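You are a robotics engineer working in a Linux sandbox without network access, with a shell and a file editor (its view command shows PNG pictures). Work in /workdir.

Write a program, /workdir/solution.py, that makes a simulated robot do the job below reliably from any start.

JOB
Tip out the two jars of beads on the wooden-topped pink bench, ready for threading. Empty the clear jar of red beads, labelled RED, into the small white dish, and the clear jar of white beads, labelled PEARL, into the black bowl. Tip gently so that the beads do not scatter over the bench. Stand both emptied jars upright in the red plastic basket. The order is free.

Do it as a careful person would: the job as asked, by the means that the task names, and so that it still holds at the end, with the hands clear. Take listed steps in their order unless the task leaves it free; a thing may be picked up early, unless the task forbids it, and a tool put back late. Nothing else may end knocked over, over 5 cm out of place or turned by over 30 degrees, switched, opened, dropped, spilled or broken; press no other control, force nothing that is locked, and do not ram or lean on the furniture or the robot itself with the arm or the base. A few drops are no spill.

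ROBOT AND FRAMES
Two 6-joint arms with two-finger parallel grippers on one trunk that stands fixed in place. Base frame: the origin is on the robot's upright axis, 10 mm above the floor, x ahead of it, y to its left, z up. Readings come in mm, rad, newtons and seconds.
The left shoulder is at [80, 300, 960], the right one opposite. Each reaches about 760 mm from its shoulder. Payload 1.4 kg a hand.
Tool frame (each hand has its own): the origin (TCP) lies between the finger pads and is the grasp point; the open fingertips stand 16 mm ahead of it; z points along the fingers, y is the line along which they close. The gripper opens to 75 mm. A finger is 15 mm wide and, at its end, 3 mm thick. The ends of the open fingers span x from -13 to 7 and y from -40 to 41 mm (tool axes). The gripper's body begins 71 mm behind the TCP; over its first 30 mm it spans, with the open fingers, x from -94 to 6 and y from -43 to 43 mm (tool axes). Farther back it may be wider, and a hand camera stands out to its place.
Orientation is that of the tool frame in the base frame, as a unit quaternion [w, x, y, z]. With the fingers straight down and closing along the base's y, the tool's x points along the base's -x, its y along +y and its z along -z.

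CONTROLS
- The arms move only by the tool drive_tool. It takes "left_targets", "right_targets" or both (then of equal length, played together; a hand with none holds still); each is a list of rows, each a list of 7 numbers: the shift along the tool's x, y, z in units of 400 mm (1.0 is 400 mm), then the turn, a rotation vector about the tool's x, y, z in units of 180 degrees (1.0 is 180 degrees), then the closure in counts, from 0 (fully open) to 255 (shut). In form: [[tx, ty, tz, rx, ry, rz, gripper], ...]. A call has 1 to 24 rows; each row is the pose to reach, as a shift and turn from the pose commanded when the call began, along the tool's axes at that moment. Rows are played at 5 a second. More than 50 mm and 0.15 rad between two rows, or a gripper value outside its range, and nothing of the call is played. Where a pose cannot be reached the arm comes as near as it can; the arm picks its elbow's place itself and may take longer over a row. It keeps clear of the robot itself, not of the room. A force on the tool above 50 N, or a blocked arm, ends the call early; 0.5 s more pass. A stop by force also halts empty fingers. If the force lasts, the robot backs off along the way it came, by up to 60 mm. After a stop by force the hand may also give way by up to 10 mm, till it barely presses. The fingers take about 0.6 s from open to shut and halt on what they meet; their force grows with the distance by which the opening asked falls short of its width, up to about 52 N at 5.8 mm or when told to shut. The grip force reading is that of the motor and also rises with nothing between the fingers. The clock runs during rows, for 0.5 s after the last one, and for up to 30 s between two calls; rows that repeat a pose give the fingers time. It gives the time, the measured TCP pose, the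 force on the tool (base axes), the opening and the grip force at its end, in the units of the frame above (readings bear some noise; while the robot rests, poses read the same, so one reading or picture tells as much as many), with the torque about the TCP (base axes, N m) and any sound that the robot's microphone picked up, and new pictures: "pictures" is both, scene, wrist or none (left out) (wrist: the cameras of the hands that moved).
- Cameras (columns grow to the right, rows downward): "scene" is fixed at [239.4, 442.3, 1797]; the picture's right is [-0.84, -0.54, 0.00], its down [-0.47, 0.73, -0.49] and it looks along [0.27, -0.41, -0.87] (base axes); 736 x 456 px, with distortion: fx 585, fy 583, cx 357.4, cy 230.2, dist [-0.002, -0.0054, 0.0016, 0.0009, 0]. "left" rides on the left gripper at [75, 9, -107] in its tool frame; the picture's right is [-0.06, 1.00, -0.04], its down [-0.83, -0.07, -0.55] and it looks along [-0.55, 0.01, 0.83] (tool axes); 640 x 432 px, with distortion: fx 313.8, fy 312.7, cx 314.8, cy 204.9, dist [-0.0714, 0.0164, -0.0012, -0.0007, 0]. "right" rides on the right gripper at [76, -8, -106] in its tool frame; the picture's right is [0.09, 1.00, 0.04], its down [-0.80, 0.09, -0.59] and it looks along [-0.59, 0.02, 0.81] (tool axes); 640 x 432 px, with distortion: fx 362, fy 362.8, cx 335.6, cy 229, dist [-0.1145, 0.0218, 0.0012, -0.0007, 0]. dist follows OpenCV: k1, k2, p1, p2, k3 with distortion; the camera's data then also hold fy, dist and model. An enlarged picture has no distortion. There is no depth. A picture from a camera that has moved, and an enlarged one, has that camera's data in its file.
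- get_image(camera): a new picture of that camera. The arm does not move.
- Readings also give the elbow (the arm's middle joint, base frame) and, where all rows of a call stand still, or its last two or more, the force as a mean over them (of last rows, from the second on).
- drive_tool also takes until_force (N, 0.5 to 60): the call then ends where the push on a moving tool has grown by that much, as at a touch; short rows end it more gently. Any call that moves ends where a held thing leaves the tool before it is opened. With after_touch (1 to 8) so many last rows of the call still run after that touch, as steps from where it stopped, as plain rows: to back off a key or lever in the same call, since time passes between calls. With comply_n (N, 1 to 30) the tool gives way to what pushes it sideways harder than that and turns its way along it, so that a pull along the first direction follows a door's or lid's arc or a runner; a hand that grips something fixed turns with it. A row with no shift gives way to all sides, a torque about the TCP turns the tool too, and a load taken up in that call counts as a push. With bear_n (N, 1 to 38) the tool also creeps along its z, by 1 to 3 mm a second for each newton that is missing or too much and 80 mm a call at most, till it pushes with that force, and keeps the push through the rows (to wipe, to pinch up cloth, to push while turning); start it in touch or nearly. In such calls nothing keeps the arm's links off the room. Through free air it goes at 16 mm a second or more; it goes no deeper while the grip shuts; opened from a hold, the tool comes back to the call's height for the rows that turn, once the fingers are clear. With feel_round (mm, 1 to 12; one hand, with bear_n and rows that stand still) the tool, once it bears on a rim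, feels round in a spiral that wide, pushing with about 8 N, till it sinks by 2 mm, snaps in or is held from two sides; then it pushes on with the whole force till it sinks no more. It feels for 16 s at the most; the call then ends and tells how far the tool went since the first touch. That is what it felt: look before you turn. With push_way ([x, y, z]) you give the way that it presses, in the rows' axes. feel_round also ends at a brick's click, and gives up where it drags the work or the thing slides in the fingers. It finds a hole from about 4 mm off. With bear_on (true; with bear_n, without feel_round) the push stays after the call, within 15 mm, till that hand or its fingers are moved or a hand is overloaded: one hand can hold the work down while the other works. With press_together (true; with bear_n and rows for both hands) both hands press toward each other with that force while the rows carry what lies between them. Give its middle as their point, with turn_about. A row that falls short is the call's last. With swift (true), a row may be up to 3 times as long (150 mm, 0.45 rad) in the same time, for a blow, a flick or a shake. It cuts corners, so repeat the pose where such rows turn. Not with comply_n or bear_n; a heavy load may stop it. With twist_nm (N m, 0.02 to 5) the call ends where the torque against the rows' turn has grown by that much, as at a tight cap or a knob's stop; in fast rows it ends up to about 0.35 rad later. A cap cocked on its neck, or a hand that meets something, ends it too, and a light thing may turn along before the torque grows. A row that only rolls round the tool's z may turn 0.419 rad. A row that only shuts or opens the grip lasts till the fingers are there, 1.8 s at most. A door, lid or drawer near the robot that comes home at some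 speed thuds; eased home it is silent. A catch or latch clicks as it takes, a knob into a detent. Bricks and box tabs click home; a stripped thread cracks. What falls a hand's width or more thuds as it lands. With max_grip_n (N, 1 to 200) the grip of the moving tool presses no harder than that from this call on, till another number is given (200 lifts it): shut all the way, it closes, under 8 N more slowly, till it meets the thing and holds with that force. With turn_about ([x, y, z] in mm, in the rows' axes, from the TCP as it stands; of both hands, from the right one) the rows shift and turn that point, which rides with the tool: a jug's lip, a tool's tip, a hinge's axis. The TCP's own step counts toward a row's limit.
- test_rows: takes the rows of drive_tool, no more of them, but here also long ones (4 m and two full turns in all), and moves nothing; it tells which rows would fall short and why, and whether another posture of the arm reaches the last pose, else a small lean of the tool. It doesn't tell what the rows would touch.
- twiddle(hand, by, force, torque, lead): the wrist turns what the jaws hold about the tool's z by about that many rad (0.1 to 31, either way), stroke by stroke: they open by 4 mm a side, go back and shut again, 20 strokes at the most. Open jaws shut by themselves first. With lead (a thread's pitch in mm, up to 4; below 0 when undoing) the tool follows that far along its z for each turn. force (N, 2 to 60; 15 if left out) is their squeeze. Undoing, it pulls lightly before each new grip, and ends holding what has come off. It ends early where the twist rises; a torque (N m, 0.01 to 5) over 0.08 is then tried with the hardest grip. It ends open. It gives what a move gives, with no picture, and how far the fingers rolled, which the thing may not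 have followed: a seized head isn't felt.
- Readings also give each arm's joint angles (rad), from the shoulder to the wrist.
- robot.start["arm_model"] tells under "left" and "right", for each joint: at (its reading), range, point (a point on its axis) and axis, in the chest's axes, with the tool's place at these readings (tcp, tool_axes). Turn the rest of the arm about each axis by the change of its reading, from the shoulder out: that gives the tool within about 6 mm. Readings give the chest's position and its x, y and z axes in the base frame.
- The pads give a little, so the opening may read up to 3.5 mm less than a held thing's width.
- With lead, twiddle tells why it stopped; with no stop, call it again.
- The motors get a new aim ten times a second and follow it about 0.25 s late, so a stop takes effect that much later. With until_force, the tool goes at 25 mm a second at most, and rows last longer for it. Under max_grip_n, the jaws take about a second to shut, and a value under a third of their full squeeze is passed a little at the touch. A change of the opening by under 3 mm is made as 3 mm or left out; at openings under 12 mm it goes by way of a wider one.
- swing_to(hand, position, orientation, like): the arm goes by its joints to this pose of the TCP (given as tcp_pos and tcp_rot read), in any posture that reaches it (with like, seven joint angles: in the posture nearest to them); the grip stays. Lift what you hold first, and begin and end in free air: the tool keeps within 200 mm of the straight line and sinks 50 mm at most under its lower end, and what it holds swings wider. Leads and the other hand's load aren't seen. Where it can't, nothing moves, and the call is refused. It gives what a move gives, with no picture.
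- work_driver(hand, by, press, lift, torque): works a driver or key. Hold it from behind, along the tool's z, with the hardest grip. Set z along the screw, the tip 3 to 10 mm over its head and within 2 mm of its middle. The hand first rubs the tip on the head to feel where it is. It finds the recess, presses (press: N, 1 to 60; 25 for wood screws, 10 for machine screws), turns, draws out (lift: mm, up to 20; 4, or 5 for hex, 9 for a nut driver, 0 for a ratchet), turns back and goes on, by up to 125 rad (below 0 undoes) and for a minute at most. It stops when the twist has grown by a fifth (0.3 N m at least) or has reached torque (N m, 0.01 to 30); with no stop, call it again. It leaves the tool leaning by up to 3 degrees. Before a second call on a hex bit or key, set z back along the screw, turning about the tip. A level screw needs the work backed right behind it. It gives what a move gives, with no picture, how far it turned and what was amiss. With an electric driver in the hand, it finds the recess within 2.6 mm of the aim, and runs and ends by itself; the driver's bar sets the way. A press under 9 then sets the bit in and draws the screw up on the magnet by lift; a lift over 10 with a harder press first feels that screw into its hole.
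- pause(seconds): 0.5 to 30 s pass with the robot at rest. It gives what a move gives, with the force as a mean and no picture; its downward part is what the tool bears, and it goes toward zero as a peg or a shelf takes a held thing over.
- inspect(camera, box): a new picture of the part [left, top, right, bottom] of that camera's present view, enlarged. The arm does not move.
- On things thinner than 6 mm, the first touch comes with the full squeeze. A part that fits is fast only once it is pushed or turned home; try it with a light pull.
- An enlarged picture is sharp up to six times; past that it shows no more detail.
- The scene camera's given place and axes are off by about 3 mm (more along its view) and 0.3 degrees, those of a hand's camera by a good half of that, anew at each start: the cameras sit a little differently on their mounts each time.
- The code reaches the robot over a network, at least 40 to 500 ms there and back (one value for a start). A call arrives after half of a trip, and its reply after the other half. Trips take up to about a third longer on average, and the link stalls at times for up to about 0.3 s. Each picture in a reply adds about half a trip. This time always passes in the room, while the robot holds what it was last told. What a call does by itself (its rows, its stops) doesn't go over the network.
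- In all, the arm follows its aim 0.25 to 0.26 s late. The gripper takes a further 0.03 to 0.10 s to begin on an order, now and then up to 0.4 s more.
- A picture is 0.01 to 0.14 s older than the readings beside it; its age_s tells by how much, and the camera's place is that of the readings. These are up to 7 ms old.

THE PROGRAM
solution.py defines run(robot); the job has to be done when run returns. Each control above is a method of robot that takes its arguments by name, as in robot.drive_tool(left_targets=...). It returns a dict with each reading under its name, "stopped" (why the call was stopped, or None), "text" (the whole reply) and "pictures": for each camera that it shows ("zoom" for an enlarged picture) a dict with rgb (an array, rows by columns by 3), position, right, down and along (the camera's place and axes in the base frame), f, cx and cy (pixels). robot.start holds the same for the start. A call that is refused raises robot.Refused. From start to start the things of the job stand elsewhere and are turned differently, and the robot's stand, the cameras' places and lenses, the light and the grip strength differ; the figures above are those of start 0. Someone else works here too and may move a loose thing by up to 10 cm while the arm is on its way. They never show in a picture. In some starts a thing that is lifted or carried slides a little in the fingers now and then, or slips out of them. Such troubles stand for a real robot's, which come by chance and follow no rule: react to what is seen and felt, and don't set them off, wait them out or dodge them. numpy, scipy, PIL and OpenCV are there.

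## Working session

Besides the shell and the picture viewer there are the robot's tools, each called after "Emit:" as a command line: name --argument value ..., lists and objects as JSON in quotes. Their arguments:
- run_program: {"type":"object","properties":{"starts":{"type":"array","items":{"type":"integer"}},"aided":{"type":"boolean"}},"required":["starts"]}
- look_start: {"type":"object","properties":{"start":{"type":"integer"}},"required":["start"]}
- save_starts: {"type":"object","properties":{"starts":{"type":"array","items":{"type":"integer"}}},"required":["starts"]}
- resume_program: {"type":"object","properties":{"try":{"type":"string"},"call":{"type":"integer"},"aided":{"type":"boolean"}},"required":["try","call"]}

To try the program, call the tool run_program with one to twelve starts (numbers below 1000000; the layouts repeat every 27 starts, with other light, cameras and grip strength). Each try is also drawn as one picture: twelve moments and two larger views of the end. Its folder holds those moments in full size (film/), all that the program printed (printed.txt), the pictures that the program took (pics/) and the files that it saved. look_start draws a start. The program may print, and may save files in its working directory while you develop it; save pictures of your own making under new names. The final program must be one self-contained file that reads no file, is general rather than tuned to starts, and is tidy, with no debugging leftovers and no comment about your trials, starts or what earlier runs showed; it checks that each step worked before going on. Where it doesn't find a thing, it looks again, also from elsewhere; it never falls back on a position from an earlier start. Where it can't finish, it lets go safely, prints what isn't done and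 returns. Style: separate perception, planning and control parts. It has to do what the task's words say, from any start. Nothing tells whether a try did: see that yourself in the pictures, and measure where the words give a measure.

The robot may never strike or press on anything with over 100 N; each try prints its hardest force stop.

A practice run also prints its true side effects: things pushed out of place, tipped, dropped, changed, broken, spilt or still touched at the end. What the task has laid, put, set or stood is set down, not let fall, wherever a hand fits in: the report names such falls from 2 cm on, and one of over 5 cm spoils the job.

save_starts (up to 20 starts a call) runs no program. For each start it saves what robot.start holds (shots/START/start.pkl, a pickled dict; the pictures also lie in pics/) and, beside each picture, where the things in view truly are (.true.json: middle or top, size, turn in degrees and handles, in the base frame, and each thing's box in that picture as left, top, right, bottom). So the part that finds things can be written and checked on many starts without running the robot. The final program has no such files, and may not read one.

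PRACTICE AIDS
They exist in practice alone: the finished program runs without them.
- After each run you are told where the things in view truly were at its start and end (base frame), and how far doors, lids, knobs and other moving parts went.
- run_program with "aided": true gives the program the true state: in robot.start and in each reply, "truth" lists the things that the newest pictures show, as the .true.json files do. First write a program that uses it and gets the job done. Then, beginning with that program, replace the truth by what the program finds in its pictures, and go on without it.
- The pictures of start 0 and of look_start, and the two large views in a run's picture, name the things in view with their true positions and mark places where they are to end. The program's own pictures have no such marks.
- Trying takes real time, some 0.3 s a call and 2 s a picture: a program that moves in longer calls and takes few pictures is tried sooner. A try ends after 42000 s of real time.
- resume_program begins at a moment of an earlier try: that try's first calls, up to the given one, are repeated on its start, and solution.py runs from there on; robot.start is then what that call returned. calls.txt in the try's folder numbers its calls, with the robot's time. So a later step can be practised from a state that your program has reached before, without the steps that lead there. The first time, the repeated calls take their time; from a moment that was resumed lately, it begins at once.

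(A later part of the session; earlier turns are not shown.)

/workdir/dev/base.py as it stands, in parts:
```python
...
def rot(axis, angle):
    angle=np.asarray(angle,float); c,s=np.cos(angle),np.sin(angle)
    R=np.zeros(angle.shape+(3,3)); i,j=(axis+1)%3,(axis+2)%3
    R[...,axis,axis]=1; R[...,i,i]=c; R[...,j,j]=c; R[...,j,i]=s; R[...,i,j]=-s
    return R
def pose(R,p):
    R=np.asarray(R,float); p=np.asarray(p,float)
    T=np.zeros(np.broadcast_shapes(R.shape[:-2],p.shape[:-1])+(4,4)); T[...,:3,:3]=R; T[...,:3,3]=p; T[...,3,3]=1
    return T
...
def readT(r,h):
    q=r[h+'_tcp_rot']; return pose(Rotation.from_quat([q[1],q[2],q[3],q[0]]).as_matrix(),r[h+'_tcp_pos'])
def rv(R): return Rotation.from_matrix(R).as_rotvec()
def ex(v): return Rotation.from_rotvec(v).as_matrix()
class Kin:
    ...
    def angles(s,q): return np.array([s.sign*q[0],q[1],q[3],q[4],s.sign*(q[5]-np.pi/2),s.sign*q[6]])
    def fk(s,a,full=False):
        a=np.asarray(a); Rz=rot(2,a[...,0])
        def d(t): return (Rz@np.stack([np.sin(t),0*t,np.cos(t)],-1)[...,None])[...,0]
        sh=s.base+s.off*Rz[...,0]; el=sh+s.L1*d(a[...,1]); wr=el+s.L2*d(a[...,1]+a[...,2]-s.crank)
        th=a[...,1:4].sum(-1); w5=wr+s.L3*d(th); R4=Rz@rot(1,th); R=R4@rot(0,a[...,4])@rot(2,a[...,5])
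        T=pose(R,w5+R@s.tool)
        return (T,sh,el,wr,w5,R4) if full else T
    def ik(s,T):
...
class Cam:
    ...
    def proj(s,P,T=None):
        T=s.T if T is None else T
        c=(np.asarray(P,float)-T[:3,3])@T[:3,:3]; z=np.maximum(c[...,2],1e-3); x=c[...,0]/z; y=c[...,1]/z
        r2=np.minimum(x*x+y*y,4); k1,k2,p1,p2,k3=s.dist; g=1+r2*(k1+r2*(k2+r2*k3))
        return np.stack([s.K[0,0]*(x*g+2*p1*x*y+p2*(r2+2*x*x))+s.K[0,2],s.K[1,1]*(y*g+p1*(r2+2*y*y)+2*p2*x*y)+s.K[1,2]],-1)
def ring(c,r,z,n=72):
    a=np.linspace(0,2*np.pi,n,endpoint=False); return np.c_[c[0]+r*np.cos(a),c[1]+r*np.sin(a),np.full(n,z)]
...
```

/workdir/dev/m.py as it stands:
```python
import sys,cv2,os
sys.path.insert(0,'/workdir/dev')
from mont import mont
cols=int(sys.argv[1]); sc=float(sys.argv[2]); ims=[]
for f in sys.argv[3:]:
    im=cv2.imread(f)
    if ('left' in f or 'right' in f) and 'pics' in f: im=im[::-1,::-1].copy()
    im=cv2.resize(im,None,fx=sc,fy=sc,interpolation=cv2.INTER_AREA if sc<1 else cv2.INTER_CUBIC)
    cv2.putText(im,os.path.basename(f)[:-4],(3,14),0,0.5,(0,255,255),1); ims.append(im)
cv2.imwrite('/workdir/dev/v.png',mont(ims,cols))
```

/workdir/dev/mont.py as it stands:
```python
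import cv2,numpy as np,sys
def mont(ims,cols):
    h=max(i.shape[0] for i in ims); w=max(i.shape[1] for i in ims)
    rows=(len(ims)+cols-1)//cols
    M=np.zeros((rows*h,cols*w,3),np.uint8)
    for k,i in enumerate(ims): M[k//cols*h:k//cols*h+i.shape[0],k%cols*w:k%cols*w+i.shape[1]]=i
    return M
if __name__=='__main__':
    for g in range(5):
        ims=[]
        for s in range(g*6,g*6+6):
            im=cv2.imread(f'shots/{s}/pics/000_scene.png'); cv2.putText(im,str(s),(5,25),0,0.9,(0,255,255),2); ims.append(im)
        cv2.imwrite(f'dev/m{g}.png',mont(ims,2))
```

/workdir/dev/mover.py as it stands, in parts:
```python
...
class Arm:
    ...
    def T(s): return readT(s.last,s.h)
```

Emit:
run_program --starts '[0,9,17]' --aided true

```text
start 0: the program ran to its end; ended at 223 s after 99 calls; force stops 0; side effects: none; picture: runs/004_start0/film.png
truly, at the start (base frame, mm): red bead jar middle [653.0, 28.0, 890.0], turned 134.0 degrees; bead dish middle [394.0, 139.0, 860.0], turned 30.0 degrees; narrow red basket top [458.0, -219.0, 844.0], turned 171.0 degrees; pearl bead jar middle [814.0, 195.0, 890.0], turned 171.0 degrees; tint bowl middle [504.0, 25.0, 868.0], turned 13.0 degrees; plastic basket middle [458.0, -219.0, 870.0], turned 171.0 degrees; lace roll middle [427.0, -470.0, 855.0], turned 131.0 degrees; bead spoon middle [618.0, 209.0, 847.0], turned -176.0 degrees; empty spool middle [375.0, -547.0, 870.0], turned 161.0 degrees; spool winder switch middle [615.0, -250.0, 892.0], slid to -0.0 (shut 0.0, open 2.0); empty spool middle [403.0, -618.0, 870.0], turned 178.0 degrees; lace bench second upper drawer middle [481.0, -398.0, 574.0], slid to 0.0 (shut 0.0, open 340.0); lace meter zero key middle [544.0, -585.0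, 902.0], slid to -0.0 (shut 0.0, open 2.0); thread spool winder middle [662.0, -196.0, 942.0], turned -92.0 degrees; spool winder spindle middle [690.0, -247.0, 901.0], turned to -0.0 degrees (shut 0.0, open 360.0); card core middle [391.0, -688.0, 868.0], turned 178.0 degrees
truly, at the end (base frame, mm): red bead jar middle [653.0, 28.0, 890.0], turned 134.0 degrees; bead dish middle [394.0, 139.0, 860.0], turned 30.0 degrees; narrow red basket top [458.0, -219.0, 844.0], turned 171.0 degrees; pearl bead jar middle [814.0, 195.0, 890.0], turned 171.0 degrees; tint bowl middle [504.0, 25.0, 868.0], turned 13.0 degrees; plastic basket middle [458.0, -219.0, 870.0], turned 171.0 degrees; lace roll middle [427.0, -470.0, 855.0], turned 131.0 degrees; spool winder switch middle [615.0, -250.0, 892.0], slid to -0.0 (shut 0.0, open 2.0); empty spool middle [375.0, -547.0, 870.0], turned 161.0 degrees; spool winder spindle middle [690.0, -247.0, 901.0], turned to -0.0 degrees (shut 0.0, open 360.0); thread spool winder middle [662.0, -196.0, 942.0], turned -92.0 degrees; lace meter zero key middle [544.0, -585.0, 902.0], slid to -0.0 (shut 0.0, open 2.0); empty spool middle [403.0, -618.0, 870.0], turned 178.0 degrees
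truly, parts that move: spool winder switch slides from 0 (shut) to 2 (open) mm: -0 at the start, -0 to -0 on the way, -0 at the end; lace bench second upper drawer slides from 0 (shut) to 340 (open) mm: 0 at the start, 0 to 0 on the way, 0 at the end; lace meter zero key slides from 0 (shut) to 2 (open) mm: -0 at the start, -0 to -0 on the way, -0 at the end; spool winder spindle turns from 0 (shut) to 360 (open) degrees: -0 at the start, -0 to -0 on the way, -0 at the end; orange sequins drawer slides from 0 (shut) to 115 (open) mm: 0 at the start, 0 to 0 on the way, 0 at the end; white sequins drawer slides from 0 (shut) to 115 (open) mm: 0 at the start, 0 to 0 on the way, 0 at the end; rose sequins drawer slides from 0 (shut) to 115 (open) mm: 0 at the start, 0 to 0 on the way, 0 at the end; purple sequins drawer slides from 0 (shut) to 115 (open) mm: 0 at the start, 0 to 0 on the way, 0 at the end
] [ -1. -32.  77. -37.  -1.  -1.] [6.4, -0.7, 1.5]
[0. 4. 0.] [3.7 3.6 1.7] [ -1. -29.  68. -31.   1.   0.] [-6.9, 2.1, -3.1]
[0. 3. 0.] [2.9 3.6 1.2] [  1. -30.  66. -32.   3.   1.] [-0.9, -0.1, -1.5]
[0. 2. 0.] [3.3 2.8 1.4] [  2. -27.  65. -31.   4.   2.] [-1.2, 0.4, -0.8]
[0. 1. 0.] [-3.7  2.1 -3.3] [  2. -23.  32. -17.   4.   3.] [-7.6, 2.8, -1.2]
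[ 0. -0.  0.] [-4.5  1.8 -3.9] [  4. -24.  29. -17.   6.   4.] [-0.6, 0.9, -0.6]
[ 0. -1.  0.] [-0.2  0.7 -1.3] [  4. -23.  42. -19.   7.   5.] [-4.8, 1.8, -1.4]
[ 0. -2.  0.] [ 0.4 -0.4 -0.5] [  4. -23.  46. -22.   7.   6.] [2.7, 1.3, 1.2]
STOP None ['left hand out of reach, approached as far as the arm can: row 1 (row 1: the arm is stretched; short by 7.0 mm and 0.0 rad)']
[ 0. -2. 10.] [-5.   0.5 -1.4] [  4. -48.  51. -21.   7.   5.] [-3.2, 0.9, 0.2]
STOP None ['left hand out of reach, approached as far as the arm can: row 1 (row 1: the arm is stretched; short by 7.0 mm and 0.0 rad)']
[ 0. -2. 20.] [-0.7  2.9  2.9] [ 10. -44.  29.   8.   5.   3.] [-3.3, 2.7, 0.2]
STOP None ['left hand out of reach, approached as far as the arm can: row 1 (row 1: the arm is stretched; short by 8.0 mm and 0.0 rad)']
[ 0. -2. 30.] [5.9 0.8 7.6] [  6. -26. -15.  49.   7.   3.] [0.3, 0.6, -0.7]
[ 2. -2. 30.] [-0.8 -2.6  5.2] [  1. -62.  38.  12.   7.   5.] [0.5, 1.3, -0.3]
[ 4. -2. 30.] [15.7 -2.8 14.1] [   1. -128.  224.  -78.    7.    5.] [12.4, -3.5, 3.3]
[ 6. -2. 30.] [17.3 -3.2 13.6] [  -1. -151.  271.  -99.    7.    5.] [13.5, -3.6, 3.9]
[ 8. -2. 30.] [18.5 -2.8 13.5] [  -1. -169.  305. -114.    7.    5.] [7.1, -2.0, 2.3]
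[10. -2. 30.] [21.1 -2.4 14. ] [   1. -188.  346. -137.    7.    5.] [7.9, -2.6, 2.8]
[ 8. -2. 30.] [19.4 -2.9 13. ] [  -1. -186.  339. -135.    7.    5.] [-1.6, 0.7, -2.2]
[ 6. -2. 30.] [ 4.3 -3.   4.6] [  -1. -179.  280. -113.    5.    5.] [-11.2, 2.6, -4.7]
[ 4. -2. 30.] [ 2.9 -3.9  5.1] [  -3. -156.  235.  -90.    5.    5.] [-6.4, 1.4, -2.7]
[ 2. -2. 30.] [ 1.  -4.1  4.8] [  -3. -126.  174.  -59.    5.    6.] [-6.1, 0.9, -1.8]
[ 0. -2. 30.] [-1.4 -4.4  4.8] [ -3. -86.  93. -19.   5.   6.] [-3.7, 0.8, -1.0]
[-2. -2. 30.] [-1.9 -4.7  3.8] [ -3. -73.  65.  -6.   5.   5.] [-3.5, 0.4, -0.3]
[-4. -2. 30.] [-2.  -4.7  3.8] [ -3. -72.  65.  -8.   5.   5.] [-2.9, 0.6, 0.4]
[-6. -2. 30.] [6.6 0.1 7.3] [  4. -30.   1.  39.   5.   3.] [-1.2, 0.5, 0.5]
[-6. -2. 30.] [10.4 -0.2 11.2] [  4. -16.  -4.  41.   5.   3.] [1.1, -0.5, -1.1]
[-6. -2. 30.] [10.3 -0.2 11.2] [  4. -16.  -4.  41.   5.   3.] [0.8, -0.2, -1.7]

start 9: the program ran to its end; ended at 202 s after 96 calls; force stops 0; side effects: none; picture: runs/004_start9/film.png
truly, at the start (base frame, mm): red bead jar middle [614.0, 55.0, 907.0], turned 139.0 degrees; bead dish middle [419.0, 239.0, 877.0], turned 120.0 degrees; narrow red basket top [463.0, -175.0, 861.0], turned 178.0 degrees; pearl bead jar middle [816.0, 161.0, 907.0], turned -12.0 degrees; tint bowl middle [506.0, 72.0, 884.0], turned -68.0 degrees; lace roll middle [451.0, -421.0, 870.0], turned -166.0 degrees; plastic basket middle [463.0, -175.0, 887.0], turned 178.0 degrees; bead spoon middle [613.0, 216.0, 864.0], turned 155.0 degrees; spool winder switch middle [635.0, -214.0, 909.0], slid to -0.0 (shut 0.0, open 2.0); thread spool winder middle [682.0, -160.0, 958.0], turned -91.0 degrees; lace bench second upper drawer middle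 [502.0, -363.0, 591.0], slid to 0.0 (shut 0.0, open 340.0); spool winder spindle middle [710.0, -211.0, 917.0], turned to -0.0 degrees (shut 0.0, open 360.0); face wash tube middle [743.0, 30.0, 933.0], turned 40.0 degrees
truly, at the end (base frame, mm): red bead jar middle [614.0, 55.0, 907.0], turned 139.0 degrees; bead dish middle [419.0, 239.0, 877.0], turned 120.0 degrees; narrow red basket top [463.0, -175.0, 861.0], turned 178.0 degrees; pearl bead jar middle [816.0, 161.0, 907.0], turned -12.0 degrees; tint bowl middle [506.0, 72.0, 884.0], turned -68.0 degrees; lace roll middle [451.0, -421.0, 870.0], turned -166.0 degrees; plastic basket middle [463.0, -175.0, 887.0], turned 178.0 degrees; spool winder switch middle [635.0, -214.0, 909.0], slid to -0.0 (shut 0.0, open 2.0); broad bangle middle [208.0, 711.0, 866.0], turned 179.0 degrees; empty spool middle [476.0, -542.0, 885.0], turned -125.0 degrees; lace meter zero key middle [567.0, -550.0, 919.0], slid to -0.0 (shut 0.0, open 2.0); spool winder spindle middle [710.0, -211.0, 917.0], turned to -0.0 degrees (shut 0.0, open 360.0); thread spool winder middle [682.0, -160.0, 958.0], turned -91.0 degrees; polishing rouge bar middle [59.0, 745.0, 870.0], turned -11.0 degrees; polishing motor switch middle [141.0, 856.0, 891.0], slid to -0.0 (shut 0.0, open 2.0)
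truly, parts that move: spool winder switch slides from 0 (shut) to 2 (open) mm: -0 at the start, -0 to -0 on the way, -0 at the end; lace bench second upper drawer slides from 0 (shut) to 340 (open) mm: 0 at the start, 0 to 0 on the way, 0 at the end; spool winder spindle turns from 0 (shut) to 360 (open) degrees: -0 at the start, -0 to -0 on the way, -0 at the end; winder spindle turns from 0 (shut) to 360 (open) degrees: 0 at the start, 0 to 0 on the way, 0 at the end; orange sequins drawer slides from 0 (shut) to 115 (open) mm: 0 at the start, 0 to 0 on the way, 0 at the end; rose sequins drawer slides from 0 (shut) to 115 (open) mm: 0 at the start, 0 to 0 on the way, 0 at the end; white sequins drawer slides from 0 (shut) to 115 (open) mm: 0 at the start, 0 to 0 on the way, 0 at the end; lace meter zero key slides from 0 (shut) to 2 (open) mm: -0 at the start, -0 to -0 on the way, -0 at the end
.1 2.6] [  1. -30.  77. -40.   1.  -4.] [6.6, -1.1, 3.1]
[ 0.  2. -0.] [5.5 2.8 2.8] [  3. -29.  76. -39.   3.  -3.] [3.5, -0.1, 0.9]
[ 0.  1. -0.] [5.5 2.  2.7] [  3. -29.  74. -38.   4.  -2.] [3.6, -0.1, 0.5]
[ 0. -0. -0.] [ 0.1  1.1 -0.4] [  2. -24.  49. -27.   4.  -1.] [-1.9, 1.1, -0.4]
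[ 0. -1. -0.] [-2.8  0.1 -2.4] [  2. -26.  40. -23.   4.   0.] [3.4, 0.8, 0.6]
[ 0. -2. -0.] [ 0.2 -0.5 -0.4] [  3. -23.  48. -24.   5.   1.] [-5.4, 1.6, -2.5]
STOP None ['left hand out of reach, approached as far as the arm can: row 1 (row 1: the arm is stretched; short by 7.0 mm and 0.0 rad)']
[ 0. -2. 10.] [-3.8 -0.4 -1.2] [  3. -69.  99. -42.   5.   1.] [0.3, 0.0, 0.9]
STOP None ['left hand out of reach, approached as far as the arm can: row 1 (row 1: the arm is stretched; short by 8.0 mm and 0.0 rad)']
[ 0. -2. 20.] [-2.1 -0.4  2.3] [  4. -72.  83. -24.   6.   1.] [-2.5, 1.4, -0.7]
STOP None ['left hand out of reach, approached as far as the arm can: row 1 (row 1: the arm is stretched; short by 8.0 mm and 0.0 rad)']
[-0. -2. 30.] [-1.9 -0.4  2.7] [  5. -86.  83.  -9.   6.   1.] [-0.6, 0.6, 0.7]
[ 2. -2. 30.] [ 8.8 -1.4  9.6] [   4. -100.  147.  -37.    5.    1.] [3.2, -0.3, 0.2]
[ 4. -2. 30.] [15.7 -2.2 12.7] [   2. -132.  226.  -73.    5.    1.] [10.4, -1.1, 3.2]
[ 6. -2. 30.] [16.3 -2.6 12.1] [  -0. -156.  273.  -97.    5.   -1.] [7.9, -1.9, 2.6]
[ 8. -2. 30.] [17.8 -2.5 12.3] [  -0. -171.  301. -112.    5.   -1.] [6.7, -1.7, 2.7]
[10. -2. 30.] [19.3 -2.6 12.4] [  -0. -187.  334. -129.    5.   -1.] [7.7, -1.5, 3.4]
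[ 8. -2. 30.] [16.5 -2.4 11. ] [  -0. -185.  324. -126.    5.   -1.] [-2.3, 1.3, -1.5]
[ 6. -2. 30.] [ 3.5 -2.1  3.9] [   2. -176.  268. -106.    5.   -1.] [-4.5, 1.1, -1.2]
[ 4. -2. 30.] [ 1.2 -1.9  3.1] [   2. -160.  235.  -90.    5.    1.] [-7.9, 1.8, -3.3]
[ 2. -2. 30.] [-0.6 -1.6  2.8] [   2. -137.  186.  -64.    5.    1.] [-8.0, 2.2, -3.5]
[-0. -2. 30.] [-2.5 -1.6  3. ] [  2. -79.  71.  -7.   5.   1.] [-3.7, 1.2, -1.0]
[-2. -2. 30.] [-3.7 -1.8  1.6] [  2. -77.  62.  -0.   5.   1.] [-3.3, 1.4, -0.8]
STOP None ['left hand out of reach, approached as far as the arm can: row 1 (row 1: the arm is stretched; short by 4.0 mm and 0.0 rad)']
[-4. -2. 30.] [-3.7 -1.8  1.6] [  2. -75.  62.  -2.   5.   1.] [-2.4, 1.7, -0.3]
[-6. -2. 30.] [-4.1 -1.7  1.5] [  2. -75.  64.  -6.   5.   1.] [0.6, 0.8, 0.4]
[-6. -2. 30.] [-4.  -1.7  1.6] [  2. -75.  64.  -6.   5.   1.] [0.2, 1.0, 0.4]
[-6. -2. 30.] [-4.  -1.7  1.6] [  2. -75.  64.  -6.   5.   1.] [-0.2, 1.0, 0.5]

start 17: the program ran to its end; ended at 217 s after 99 calls; force stops 0; side effects: none; picture: runs/004_start17/film.png
truly, at the start (base frame, mm): red bead jar middle [606.0, 32.0, 896.0], turned 106.0 degrees; bead dish middle [432.0, 94.0, 866.0], turned 63.0 degrees; narrow red basket top [414.0, -318.0, 850.0], turned -165.0 degrees; pearl bead jar middle [753.0, -51.0, 896.0], turned -84.0 degrees; tint bowl middle [429.0, -43.0, 874.0], turned 158.0 degrees; plastic basket middle [414.0, -318.0, 876.0], turned -165.0 degrees; spool winder switch middle [598.0, -348.0, 898.0], slid to -0.0 (shut 0.0, open 2.0); lace roll middle [399.0, -536.0, 861.0], turned -165.0 degrees; bead spoon middle [590.0, 126.0, 853.0], turned 151.0 degrees; thread spool winder middle [649.0, -298.0, 947.0], turned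 -96.0 degrees; spool winder spindle middle [673.0, -351.0, 906.0], turned to -0.0 degrees (shut 0.0, open 360.0); lace bench second upper drawer middle [453.0, -485.0, 580.0], slid to 0.0 (shut 0.0, open 340.0); lace meter zero key middle [502.0, -676.0, 908.0], slid to -0.0 (shut 0.0, open 2.0); empty spool middle [359.0, -699.0, 873.0], turned 174.0 degrees; thread spool winder cord middle [832.0, -366.0, 866.0]
truly, at the end (base frame, mm): red bead jar middle [606.0, 32.0, 896.0], turned 106.0 degrees; bead dish middle [432.0, 94.0, 866.0], turned 63.0 degrees; narrow red basket top [414.0, -318.0, 850.0], turned -165.0 degrees; pearl bead jar middle [753.0, -51.0, 896.0], turned -84.0 degrees; tint bowl middle [429.0, -43.0, 874.0], turned 158.0 degrees; plastic basket middle [414.0, -318.0, 876.0], turned -165.0 degrees; spool winder switch middle [598.0, -348.0, 898.0], slid to -0.0 (shut 0.0, open 2.0); lace roll middle [399.0, -536.0, 861.0], turned -165.0 degrees; spool winder spindle middle [673.0, -351.0, 906.0], turned to -0.0 degrees (shut 0.0, open 360.0); thread spool winder middle [649.0, -298.0, 947.0], turned -96.0 degrees; empty spool middle [364.0, -649.0, 873.0], turned 174.0 degrees; gold sequins drawer middle [832.0, -354.0, 1192.0], slid to 0.0 (shut 0.0, open 115.0); lace meter zero key middle [502.0, -676.0, 908.0], slid to -0.0 (shut 0.0, open 2.0)
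truly, parts that move: spool winder switch slides from 0 (shut) to 2 (open) mm: -0 at the start, -0 to -0 on the way, -0 at the end; spool winder spindle turns from 0 (shut) to 360 (open) degrees: -0 at the start, -0 to -0 on the way, -0 at the end; lace bench second upper drawer slides from 0 (shut) to 340 (open) mm: 0 at the start, 0 to 0 on the way, 0 at the end; lace meter zero key slides from 0 (shut) to 2 (open) mm: -0 at the start, -0 to -0 on the way, -0 at the end; orange sequins drawer slides from 0 (shut) to 115 (open) mm: -0 at the start, -0 to -0 on the way, -0 at the end; rose sequins drawer slides from 0 (shut) to 115 (open) mm: 0 at the start, 0 to 0 on the way, 0 at the end; white sequins drawer slides from 0 (shut) to 115 (open) mm: 0 at the start, 0 to 0 on the way, 0 at the end; gold beads drawer slides from 0 (shut) to 115 (open) mm: 0 at the start, 0 to 0 on the way, 0 at the end
[0. 3. 0.] [-0.1  3.4  1.8] [  1.  11. -13.   1.   1.  -2.] [-3.2, 0.7, -1.4]
[0. 2. 0.] [-0.3  2.8  1.3] [ 2.  3.  0. -7.  1. -3.] [-2.7, 1.0, -1.8]
[0. 1. 0.] [-1.8  2.4  0.6] [  2.   0.   3. -10.   2.  -2.] [-1.6, 0.6, -0.3]
[ 0. -0.  0.] [-1.8  1.3  0.5] [ 2.  1.  2. -9.  4. -1.] [-1.4, -0.3, 0.2]
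[ 0. -1.  0.] [-1.8  1.3  0.5] [ 4.  1.  1. -9.  6.  0.] [-1.9, 1.3, -1.2]
[ 0. -2.  0.] [7.3 0.1 5.5] [  4.  -6.  40. -19.   5.   1.] [7.7, -1.0, 0.1]
STOP None ['left hand out of reach, approached as far as the arm can: row 1 (row 1: the arm is stretched; short by 7.0 mm and 0.0 rad)']
[ 0. -2. 10.] [-2.2  0.   0.3] [  4. -55.  76. -30.   7.   1.] [-3.4, 1.4, 0.3]
STOP None ['left hand out of reach, approached as far as the arm can: row 1 (row 1: the arm is stretched; short by 8.0 mm and 0.0 rad)']
[ 0. -2. 20.] [-2.2  0.1  0.5] [  4. -72.  76. -14.   7.   1.] [-1.8, 0.9, 1.2]
STOP None ['left hand out of reach, approached as far as the arm can: row 1 (row 1: the arm is stretched; short by 8.0 mm and 0.0 rad)']
[ 0. -2. 30.] [ 0.3 -0.3  3.7] [  5. -68.  53.  10.   6.   1.] [-3.8, 1.0, 0.3]
[ 2. -2. 30.] [4.1 0.3 7.7] [  5. -79.  90. -10.   6.   1.] [0.5, 0.7, -1.1]
[ 4. -2. 30.] [15.6 -0.7 14.4] [   4. -113.  193.  -57.    5.    1.] [8.3, -1.4, 2.7]
[ 6. -2. 30.] [17.7 -0.7 14. ] [   4. -146.  259.  -92.    5.    1.] [12.5, -3.5, 3.9]
[ 8. -2. 30.] [19.7 -0.8 14.8] [   3. -162.  298. -113.    5.    1.] [8.4, -1.7, 2.4]
[10. -2. 30.] [21.7 -1.2 14.4] [   3. -188.  348. -139.    5.    1.] [10.6, -3.1, 3.2]
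[ 8. -2. 30.] [15.8 -0.7 10.4] [   3. -190.  334. -135.    5.    1.] [-11.8, 3.1, -5.2]
[ 6. -2. 30.] [ 1.6 -1.2  3.4] [   4. -181.  278. -116.    5.    1.] [-7.1, 1.9, -2.2]
[ 4. -2. 30.] [ 1.6 -1.1  4.6] [   4. -154.  229.  -89.    5.    1.] [-6.9, 2.0, -3.4]
[ 2. -2. 30.] [-0.5 -1.7  4.1] [   2. -121.  158.  -52.    5.    1.] [-9.5, 4.0, -3.0]
[ 0. -2. 30.] [-1.6 -1.4  4.3] [  2. -77.  72.  -9.   6.   1.] [-4.0, 2.6, -0.8]
[-2. -2. 30.] [ 4.4 -1.7  7.5] [  2. -31.   1.  36.   6.   1.] [-0.5, -0.1, 0.2]
STOP None ['left hand out of reach, approached as far as the arm can: row 1 (row 1: the arm is stretched; short by 4.0 mm and 0.0 rad)']
[-4. -2. 30.] [10.9 -1.5 11.4] [  2. -22.   8.  36.   6.   1.] [0.9, -0.3, -0.9]
[-6. -2. 30.] [13.6 -1.3 13.8] [  4. -12.  -1.  37.   6.   1.] [1.4, 0.6, -3.3]
[-6. -2. 30.] [13.1 -1.3 13.9] [  4. -12.  -1.  36.   6.   1.] [1.6, -0.5, -1.7]
[-6. -2. 30.] [13.1 -1.3 13.9] [  4. -12.  -1.  36.   6.   1.] [1.4, -0.6, -2.0]
```

```bash
cd /workdir; ls runs
```

```text
003_start0
004_start0
004_start17
004_start9
```

```bash
cd /workdir; for s in 0 17; do head -14 runs/004_start$s/printed.txt | cut -c1-170; done; cat > dev/t2.py <<'E'
import sys,pickle; sys.path.insert(0,'dev')
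from base import *
np.set_printoptions(suppress=True,linewidth=200)
for s in (0,9,17):
    log=pickle.load(open(f'runs/004_start{s}/log.pkl','rb')); st=log[0][2]
    K={h:Kin(st,h) for h in ['left','right']}
    E=[];P=[]
    for n,k,r in log:
        if n=='drive_tool' and r.get('pictures'):
            h='left' if 'left_targets' in k else 'right'
            E.append(1000*(K[h].angles(r[h+'_joint angles'])-K[h].ik(r['cmd'])[0])); P.append(readT(r,h)[:3,3]-r['cmd'][:3,3])
    E=np.array(E);P=np.array(P); print(E.mean(0).round(1),E.std(0).round(1),P.mean(0).round(1),P.std(0).round(1),abs(P).max(0).round(1))
E
python3 dev/t2.py; cd runs/004_start0/pics; python3 /workdir/dev/m.py 4 0.55 $(ls *_left.png | sed -n 2,13p)
```

```text
[0. 1. 0.] [-0.2  2.2 -1.4] [  0. -36.  72. -36.  -7.  -2.] [5.1, -1.5, 1.2]
[0. 2. 0.] [-0.2  3.5 -2.2] [  0. -36.  65. -29.  -7.  -3.] [-8.7, 1.4, -3.4]
[0. 3. 0.] [-1.1  4.3 -2.5] [  0. -37.  64. -30.  -6.  -2.] [-3.1, -0.4, -0.6]
[0. 4. 0.] [-4.2  3.7 -3.8] [ -2. -29.  40. -22.  -6.  -3.] [3.8, -1.2, 1.2]
[0. 5. 0.] [4.5 4.4 2. ] [ -3. -35.  86. -41.  -5.  -2.] [4.6, -1.0, 0.9]
[0. 6. 0.] [ 1.   4.  -0.7] [ -5. -36.  71. -35.  -6.  -3.] [-2.1, 0.6, -1.4]
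[0. 7. 0.] [3.2 5.4 1.4] [ -4. -39.  87. -44.  -4.  -3.] [4.4, -2.6, 0.8]
[0. 8. 0.] [3.6 6.  1.5] [ -4. -39.  89. -45.  -5.  -4.] [-2.6, 0.2, -2.3]
[0. 7. 0.] [3.5 5.9 1.5] [ -2. -37.  85. -44.  -3.  -3.] [-1.7, 1.0, -1.3]
[0. 6. 0.] [-0.4  5.2 -1.4] [ -3. -29.  56. -28.  -2.  -2.] [-3.3, 0.5, -0.1]
[0. 5. 0.] [4.5 4.8 2.4] [ -1. -32.  77. -37.  -1.  -1.] [6.4, -0.7, 1.5]
[0. 4. 0.] [3.7 3.6 1.7] [ -1. -29.  68. -31.   1.   0.] [-6.9, 2.1, -3.1]
[0. 3. 0.] [2.9 3.6 1.2] [  1. -30.  66. -32.   3.   1.] [-0.9, -0.1, -1.5]
[0. 2. 0.] [3.3 2.8 1.4] [  2. -27.  65. -31.   4.   2.] [-1.2, 0.4, -0.8]
[0. 1. 0.] [-5.2  2.8 -2.4] [  2.   7. -29.   7.  -7.  -5.] [-0.9, 0.5, 1.4]
[0. 2. 0.] [-5.4  4.  -2.9] [  2.  10. -35.  13.  -8.  -6.] [-1.8, 0.6, 0.2]
[0. 3. 0.] [-4.   5.  -2.2] [  2.  18. -48.  20.  -8.  -7.] [-2.3, 0.4, 0.6]
[0. 4. 0.] [-1.   4.5 -0.4] [ -1.  31. -66.  35. -10.  -7.] [0.6, -1.3, 0.1]
[0. 5. 0.] [1.6 4.8 0.8] [ -2.  28. -54.  32. -11.  -8.] [0.1, -0.5, -0.5]
[0. 6. 0.] [3.1 5.2 1.9] [ -4.  45. -83.  49. -11.  -9.] [-0.1, 0.1, -0.5]
[0. 7. 0.] [7.6 5.5 4.2] [ -6.  47. -72.  48. -11.  -9.] [1.1, -1.2, -1.5]
[0. 8. 0.] [9.  5.9 5.4] [ -6.  49. -71.  48. -12.  -8.] [0.0, -1.3, -1.8]
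[0. 7. 0.] [9.8 5.2 6.9] [ -4.  44. -54.  35.  -6.  -5.] [0.9, -1.0, -1.2]
[0. 6. 0.] [9.6 4.4 6.8] [ -2.  38. -45.  29.  -4.  -5.] [0.4, -0.2, -1.8]
[0. 5. 0.] [9.5 4.2 6.7] [ -2.  30. -26.  20.  -2.  -4.] [-0.3, -0.2, -1.9]
[0. 4. 0.] [2.6 3.4 3.5] [ -1.  17. -21.   7.  -1.  -3.] [1.2, 0.1, -1.9]
[0. 3. 0.] [-0.1  3.4  1.8] [  1.  11. -13.   1.   1.  -2.] [-3.2, 0.7, -1.4]
[0. 2. 0.] [-0.3  2.8  1.3] [ 2.  3.  0. -7.  1. -3.] [-2.7, 1.0, -1.8]
[-0.9 -1.7  1.9  0.8 -1.4  1.2] [4.2 7.4 8.5 7.7 7.8 6.6] [-0.1  0.1 -0.7] [1.5 1.3 2.2] [3.6 3.5 7.2]
[0.7 0.2 2.3 0.6 2.3 1.9] [ 6.5  8.1 12.   9.1  7.8  8.1] [ 0.1 -0.  -1.3] [1.9 1.4 2.1] [5.7 3.5 8. ]
[-0.4 -1.5  3.  -1.7 -1.8 -0.3] [6.  7.5 9.5 8.7 8.3 7.3] [ 0.1  0.2 -0.7] [1.7 1.4 1.7] [3.9 3.3 4.7]
```

View /workdir/dev/v.png

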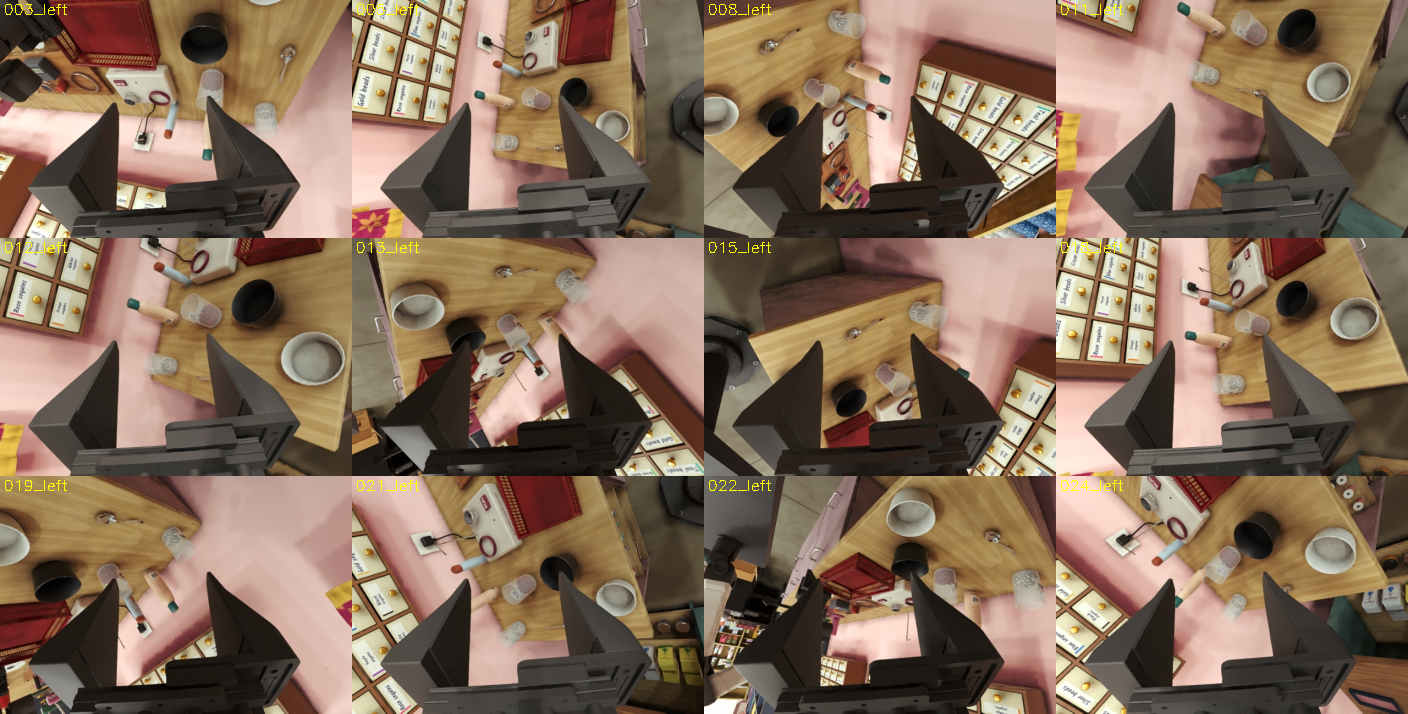

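```bash
cd /workdir
cat > dev/cal.py <<'E'
import sys,pickle; sys.path.insert(0,'dev')
from base import *; from mont import mont
from scipy.optimize import least_squares
from scipy.sparse import lil_matrix
np.set_printoptions(suppress=True,linewidth=200)
def samp(im,uv):
    sh=uv.shape[:-1]; m=uv.reshape(-1,2).astype(np.float32); n=len(m); w=1024; pad=(-n)%w
    m=np.r_[m,np.zeros((pad,2),np.float32)].reshape(-1,w,2)
    o=cv2.remap(im,m,None,cv2.INTER_LINEAR,borderMode=cv2.BORDER_CONSTANT); return o.reshape((-1,)+im.shape[2:])[:n].reshape(sh+im.shape[2:])
def outline(t,eye):
    c=np.array(t['centre']); r=(t['size'][0]+t['size'][1])/4-.5; z0,z1=t['foot_top_z']; z1=z0+t['size'][2]
    P=ring(c,r,z1,48); Tn=np.cross([0,0,1],P-c); d=eye[:2]-c[:2]; D=np.linalg.norm(d); d/=D
    if 'jar' not in t['name']:
        k=(P[:,:2]-c[:2])@d<r*.3; return P[k],Tn[k]/r
    B=ring(c,r,z0,48); k=(B[:,:2]-c[:2])@d>r*r/D; a=np.arctan2(d[1],d[0]); S=[]
    for sg in (1,-1):
        b=a+sg*np.arccos(r/D); S+=[[c[0]+r*np.cos(b),c[1]+r*np.sin(b),z] for z in np.linspace(z0+5,z1-5,12)]
    f=(P[:,:2]-c[:2])@d<0
    return np.r_[P[f],B[k],S],np.r_[Tn[f]/r,Tn[k]/r,[[0,0,1]]*24]
for s in map(int,sys.argv[1:]):
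    log=pickle.load(open(f'runs/004_start{s}/log.pkl','rb')); st=log[0][2]
    K={h:Kin(st,h) for h in ['left','right']}; T={t['name']:t for t in st['truth']}
    obj=[T[n] for n in ['red bead jar','pearl bead jar','bead dish','tint bowl']]
    V=[]
    for n,k,r in log:
        if n=='drive_tool' and r.get('pictures'):
            h='left' if 'left_targets' in k else 'right'; c=Cam(r['pictures'][h]); c.h=h; c.tool=readT(r,h); c.a=K[h].angles(r[h+'_joint angles']); c.cmd=r['cmd']; V.append(c)
    mask={}
    for h in K:
        m=np.percentile([c.rgb.max(2) for c in V if c.h==h],80,axis=0)<135; m[:150]=0
        mask[h]=(cv2.dilate(m.astype(np.uint8),np.ones((15,15)))==0).astype(np.uint8); mask[h][330:,100:540]=0
    sift=cv2.SIFT_create(contrastThreshold=.015)
    for c in V:
        kp,c.des=sift.detectAndCompute(cv2.cvtColor(c.rgb,cv2.COLOR_RGB2GRAY),mask[c.h]); c.uv=np.array([k.pt for k in kp])-.25
        c.xy=cv2.undistortPoints(c.uv[:,None],c.K,c.dist)[:,0]
        lab=cv2.GaussianBlur(cv2.cvtColor(c.rgb,cv2.COLOR_RGB2LAB).astype(np.float32)*np.float32([.5,1,1.5]),(0,0),1); c.lab=lab
        O=[outline(t,c.T[:3,3]) for t in obj]; P=np.concatenate([o[0] for o in O]); Tn=np.concatenate([o[1] for o in O]); c.P,c.Tn=P,Tn
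        l2=cv2.GaussianBlur(lab,(0,0),1.5); gx=cv2.Sobel(l2,-1,1,0)/8; gy=cv2.Sobel(l2,-1,0,1)/8
        J=np.dstack([(gx*gx-gy*gy).sum(2),2*(gx*gy).sum(2)]); J=J/(np.linalg.norm(J,axis=2,keepdims=True)+6)*mask[c.h][...,None]
        def sc(v):
            Tc=c.tool@pose(ex(np.radians(v)),[0,0,0])@np.linalg.inv(c.tool)@c.T; uv=c.proj(P,Tc); t=c.proj(P+Tn,Tc)-uv; a=2*np.arctan2(t[:,1],t[:,0])
            return -(samp(J,uv)*np.c_[np.cos(a),np.sin(a)]).sum(),Tc
        g=[(x,y,z) for x in np.arange(-8,8.1,.8) for y in np.arange(-8,8.1,.8) for z in np.arange(-6,6.1,1.5)]
        b=max(g,key=lambda v:sc(v)[0]); c.E=sc(b)[1]
    M=[]; bf=cv2.BFMatcher()
    for i,a in enumerate(V):
        for j in range(i):
            b=V[j]; m=np.array([(x.queryIdx,x.trainIdx) for x,y in bf.knnMatch(a.des,b.des,2) if x.distance<.75*y.distance])
            if len(m)>8: M+=[(i,j,*a.xy[p],1,*b.xy[q],1) for p,q in m]
    M=np.array(M); I=M[:,0].astype(int); Jx=M[:,1].astype(int)
    def epi(E,k=slice(None)):
        ra=np.einsum('nij,nj->ni',E[I[k],:3,:3],M[k,2:5]); rb=np.einsum('nij,nj->ni',E[Jx[k],:3,:3],M[k,5:8]); t=E[I[k],:3,3]-E[Jx[k],:3,3]
        ra/=np.linalg.norm(ra,axis=1)[:,None]; rb/=np.linalg.norm(rb,axis=1)[:,None]
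        return 330*(np.cross(ra,rb)*t).sum(1)/np.sqrt((np.cross(t,ra)**2).sum(1)+(np.cross(t,rb)**2).sum(1))
    for win,th in ((6,6),(4,3),(3,1.5),(2,1),(2,1)):
        E0=np.array([c.E for c in V]); keep=np.flatnonzero(abs(epi(E0))<th); ed=[]
        for c in V:
            uv=c.proj(c.P,c.E); t=c.proj(c.P+c.Tn,c.E)-uv; n=t[:,::-1]*[1,-1]/np.linalg.norm(t,axis=1)[:,None]; o=np.arange(-win,win+.01,.25)
            q=uv[:,None]+n[:,None]*o[:,None]; g=np.linalg.norm(samp(c.lab,q+.7*n[:,None])-samp(c.lab,q-.7*n[:,None]),axis=2); b=g.argmax(1)
            ok=(g.max(1)>4)&(b>0)&(b<len(o)-1)&(samp(mask[c.h].astype(np.float32),q).min(1)>.99)&(((c.P-c.E[:3,3])@c.E[:3,2])>30)
            ed.append((c.P[ok],q[np.arange(len(b)),b][ok],n[ok]))
        def mk(x): x=x.reshape(-1,6); return E0@pose(ex(x[:,:3]/300),x[:,3:])
        def res(x):
            E=mk(x); return np.concatenate([epi(E,keep)]+[((c.proj(p,e)-q)*n).sum(1) for c,e,(p,q,n) in zip(V,E,ed)]+[x*.02])
        N=len(res(np.zeros(6*len(V)))); S=lil_matrix((N,6*len(V)),dtype=int); ar=np.arange(len(keep))
        for d in range(6): S[ar,6*I[keep]+d]=1; S[ar,6*Jx[keep]+d]=1
        o=len(keep)
        for i,e in enumerate(ed): S[o:o+len(e[0]),6*i:6*i+6]=1; o+=len(e[0])
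        S[o+np.arange(6*len(V)),np.arange(6*len(V))]=1
        r=least_squares(res,np.zeros(6*len(V)),jac_sparsity=S,loss='cauchy',f_scale=th/3,max_nfev=25)
        for c,e in zip(V,mk(r.x)): c.E=e
    print(s,len(keep),len(M),np.median(abs(r.fun[:len(keep)])),np.median(abs(r.fun[len(keep):o])))
    out=[]
    for i,c in enumerate(V):
        Tt=c.E@np.linalg.inv(c.T)@c.tool; out.append(dict(h=c.h,a=c.a,read=c.tool,true=Tt,cmd=c.cmd,cam=np.linalg.inv(c.tool)@c.T,n=int((I[keep]==i).sum()+(Jx[keep]==i).sum()),tot=int((I==i).sum()+(Jx==i).sum()),ne=len(ed[i][0])))
    pickle.dump((out,K),open(f'dev/cal{s}.pkl','wb'))
E
time python3 dev/cal.py 0 9 17; cat > dev/t3.py <<'E'
import sys,pickle; sys.path.insert(0,'dev')
from base import *
np.set_printoptions(suppress=True,linewidth=200)
out,K=pickle.load(open('dev/cal0.pkl','rb'))
for o in out[:26]: print(o['n'],o['tot'],np.degrees(o['a']).round(0),(o['true']-o['read'])[:3,3].round(1),np.degrees(rot(2,-o['a'][0])@rv(o['true'][:3,:3]@o['read'][:3,:3].T)).round(1))
E
python3 dev/t3.py
```

```text
0 13486 39472 0.25456620416393483 0.6897088218193994
9 11397 38491 0.26691075415300397 0.6987222043487846
17 13535 38633 0.222016779603008 0.6973266077783751
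288 1278 [-37.  22.  42.  82.   4. -25.] [1.6 0.5 1. ] [0.4 5.2 3.9]
1319 2866 [  7.  -1.  54.  83.  50. -89.] [ 5.6 -2.5 -2.8] [0.4 6.  2.4]
963 2387 [-3. -3. 66. 60. 12. 90.] [ 2.2  0.3 -5.6] [-1.3  4.7  2.8]
787 1926 [  12.  -25.   98.   54.   33. -101.] [ 4.6 -1.2 -2.9] [-0.5  5.4  2.6]
1129 2950 [   3.  -20.  120.   14.   41. -102.] [ 8.9  1.2 -6.3] [-0.7  6.3  2.7]
696 1979 [  4. -14.  98.  54.  20.  70.] [-2.6  0.6  0.1] [-0.3  5.2  3. ]
536 1637 [-2.  8. 65. 73. -2. 97.] [-1.6  2.3 -0.4] [-0.4  3.6  3.4]
1168 3009 [ 19.  13.  63.  80.  65. -52.] [ 3.5 -2.8 -1.5] [1.2 5.8 1.9]
589 1557 [ 1. -5. 87. 50.  9. 56.] [-1.3  1.  -0.7] [-0.7  4.7  3.1]
668 2340 [-45.  13.  49.  77.  -2. -99.] [ 6.   2.8 -6.8] [-0.4  4.5  3.5]
298 1217 [ -6. -14.  95.  79.  33.  43.] [-0.8  1.7  0.8] [1.4 5.3 3. ]
486 2116 [-48.   1.  78.  60. -16. -84.] [ 5.1  3.2 -1.9] [-1.   4.   3.6]
731 1954 [ 19.  -9.  90.  82.  37. 103.] [-3.5  0.8  1.2] [1.1 5.4 2.6]
376 1567 [-35.   5.  71.  81. -11. -65.] [1.8 1.7 0.8] [0.6 3.6 4.1]
591 1349 [  0. -31. 121.  53.  26. -86.] [ 1.   0.6 -0.5] [0.5 5.2 3.1]
1334 3102 [ 20.  -6.  76.  64.  57. -86.] [ 5.2 -2.4 -2.5] [0.3 5.8 2.2]
617 1889 [  1. -20. 111.  51.  36.  72.] [-2.5  4.7  1. ] [0.5 6.2 3. ]
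641 1461 [ 19.   6.  72.  74.  45. -86.] [ 3.  -1.2 -1.7] [1.  5.4 2.4]
674 1961 [-21.  14.  61.  58.  11. -89.] [ 5.7  0.9 -5.6] [-0.8  5.2  3.1]
930 2185 [  3.  -7.  73.  75.  27. -84.] [ 3.  -1.1 -0.7] [0.3 4.9 3. ]
341 1234 [-40.   8.  65.  83. -28. 109.] [ 1.3  1.4 -0.9] [0.9 2.7 3.6]
1214 3156 [  1. -15.  68.  70.  36. -94.] [ 4.5 -1.3 -5.1] [-0.7  5.5  2.4]
974 2284 [-17.   5.  38.  82. -18.  63.] [ 0.5  0.9 -2.7] [-1.4  2.9  2.5]
699 1565 [  -6.  -30.  111.   56.   16. -106.] [ 1.1  0.4 -1.8] [-0.   4.8  3.1]
1171 3166 [ 24. -18. 119.  19.  69. -79.] [ 8.5 -1.2 -2.1] [0.3 6.3 1.9]
669 1424 [  -5.  -17.  114.   42.   21. -103.] [ 1.3  0.4 -2.3] [0.3 5.2 3.7]
real	6m46.952s
user	7m36.298s
sys	0m1.577s
```

```bash
cd /workdir
cat > dev/t4.py <<'E'
import sys,pickle; sys.path.insert(0,'dev')
from base import *
np.set_printoptions(suppress=True,linewidth=200)
def tw(A,B): return np.r_[A[:3,3]-B[:3,3],np.degrees(rv(A[:3,:3]@B[:3,:3].T))*5]
def cols(k,o):
    a=o['a']; T,sh,el,wr,w5,R4=k.fk(a,True); e=1e-4; C={}
    J=np.array([tw(k.fk(a+e*np.eye(6)[i]),T)/e*np.pi/180 for i in range(6)])
    C['off']=J
    def U(a):
        T,sh,el,wr,w5,R4=k.fk(a,True); return (1.5*(sh+el)/2+1.0*(el+wr)/2+.45*(wr+w5)/2+.4*w5+.6*(T@[-44,0,-100,1])[:3])[2]*9.81e-3
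    g=np.array([-(U(a+e*np.eye(6)[i])-U(a))/e for i in range(6)])
    C['sag']=(J*g[:,None])[1:5]
    C['lash']=(J*np.tanh(g/.1)[:,None])[1:5]
    C['gain']=J*(a-[0,0,1.5,1,0,0])[:,None]
    C['toolR']=np.array([tw(T@pose(ex(e*v),[0,0,0]),T)/e*np.pi/180 for v in np.eye(3)])
    C['toolP']=np.array([tw(T@pose(np.eye(3),v),T) for v in np.eye(3)])
    C['baseP']=np.eye(6)[:3]
    C['baseR']=np.array([np.r_[np.cross(v,T[:3,3]-k.base)*np.pi/180,5*v] for v in np.eye(3)[:2]])
    C['worldR']=np.eye(6)[3:]*5
    C['dir']=J*np.sign(k.ik(o['cmd'])[0]-a)[:,None]
    return C
if __name__=='__main__':
  for model in (['off'],['toolR','toolP'],['worldR','toolR','toolP','baseP'],['off','toolR','toolP'],['off','baseP'],['off','baseP','toolR','toolP'],['off','baseP','toolR','toolP','sag'],['off','baseP','toolR','toolP','sag','lash'],['off','baseP','toolR','toolP','sag','gain'],['off','baseP','toolR','toolP','sag','dir'],['off','baseP','toolR','toolP','sag','baseR']):
    line=''
    for s in (0,9,17):
        out,K=pickle.load(open(f'dev/cal{s}.pkl','rb'))
        for h in K:
            O=[o for o in out if o['h']==h and o['n']>.15*o['tot']]
            A=np.array([np.concatenate([cols(K[h],o)[m] for m in model]).T for o in O]); y=np.array([tw(o['true'],o['read']) for o in O]); w=np.ones(len(O))
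            for it in range(8):
                B=(A*w[:,None,None]).reshape(-1,A.shape[2]); x=np.linalg.solve(B.T@B+.01*np.eye(B.shape[1]),B.T@(y*w[:,None]).ravel()); r=y-A@x; n=np.linalg.norm(r,axis=1); w=np.minimum(1,2*np.median(n)/n)
            line+=' | %.1fmm %.2f°'%(np.median(np.linalg.norm(r[:,:3],axis=1)),np.median(np.linalg.norm(r[:,3:],axis=1))/5)
            if model[-1]=='sag': print('   ',s,h,len(O),x.round(1))
    print(model,'\n',line)
E
time python3 dev/t4.py
```

```text
['off'] 
  | 4.4mm 0.50° | 3.5mm 0.62° | 3.4mm 0.39° | 3.8mm 0.58° | 2.3mm 0.42° | 1.2mm 0.27°
['toolR', 'toolP'] 
  | 4.0mm 3.83° | 2.3mm 1.18° | 2.6mm 3.51° | 1.6mm 2.07° | 1.3mm 1.87° | 1.5mm 1.09°
['worldR', 'toolR', 'toolP', 'baseP'] 
  | 3.6mm 0.98° | 2.3mm 0.81° | 2.3mm 1.23° | 2.1mm 0.92° | 1.3mm 0.45° | 1.3mm 0.41°
['off', 'toolR', 'toolP'] 
  | 3.6mm 0.57° | 2.0mm 0.55° | 3.4mm 0.40° | 3.0mm 0.57° | 1.7mm 0.27° | 1.0mm 0.27°
['off', 'baseP'] 
  | 3.5mm 0.45° | 2.6mm 0.57° | 2.4mm 0.38° | 3.4mm 0.48° | 1.8mm 0.46° | 1.2mm 0.26°
['off', 'baseP', 'toolR', 'toolP'] 
  | 2.2mm 0.50° | 1.7mm 0.50° | 2.0mm 0.36° | 2.3mm 0.52° | 1.4mm 0.23° | 1.0mm 0.26°
    0 left 26 [ 0.3  1.3 -1.7  3.4 -1.7 -0.8  5.6 -6.8  7.2 -0.1 -0.  -1.7  0.5  1.2 -2.8  0.   0.1  0.5  0.7]
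    0 right 13 [ 0.1  0.1 -1.9 -0.4  1.1  0.3 -5.1 -1.4 -0.2  0.2  0.  -0.6  1.5  1.1 -0.7  0.   0.3 -0.2  0.6]
    9 left 26 [ 0.3  1.   0.2  2.3  0.1  0.7  6.5 -2.1  7.9  0.1  0.3  0.3  1.1  0.5 -3.5  0.   0.   0.2  0.1]
    9 right 13 [-0.6  0.7  0.6  1.5 -0.6 -0.3  0.3  1.8  7.5 -0.4  0.1  1.4  0.  -2.2  0.4  0.1 -0.2  1.1  0.8]
    17 left 26 [-0.   0.5 -0.8  1.  -0.8  2.   0.4 -2.3  6.4 -0.1 -0.3  1.8 -0.8  0.4 -0.5  0.   0.2 -0.   0.6]
    17 right 14 [ 0.1  0.2 -0.8  0.6  0.8 -0.3 -0.3  1.   1.9  0.1 -0.1 -0.4 -0.5  0.2  1.3  0.   0.1  0.3  1. ]
['off', 'baseP', 'toolR', 'toolP', 'sag'] 
  | 2.2mm 0.42° | 1.6mm 0.45° | 2.0mm 0.35° | 2.1mm 0.50° | 1.1mm 0.23° | 1.0mm 0.24°
['off', 'baseP', 'toolR', 'toolP', 'sag', 'lash'] 
  | 2.1mm 0.43° | 1.7mm 0.45° | 2.0mm 0.38° | 2.0mm 0.46° | 1.1mm 0.22° | 1.0mm 0.24°
['off', 'baseP', 'toolR', 'toolP', 'sag', 'gain'] 
  | 2.0mm 0.34° | 1.3mm 0.44° | 2.1mm 0.33° | 1.9mm 0.38° | 0.9mm 0.19° | 0.9mm 0.25°
['off', 'baseP', 'toolR', 'toolP', 'sag', 'dir'] 
  | 2.0mm 0.44° | 1.6mm 0.46° | 1.8mm 0.32° | 1.9mm 0.47° | 1.2mm 0.17° | 1.0mm 0.21°
['off', 'baseP', 'toolR', 'toolP', 'sag', 'baseR'] 
  | 2.1mm 0.38° | 1.9mm 0.42° | 1.9mm 0.34° | 2.2mm 0.40° | 1.2mm 0.20° | 1.0mm 0.24°
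real	0m9.353s
user	0m9.253s
sys	0m0.093s
```

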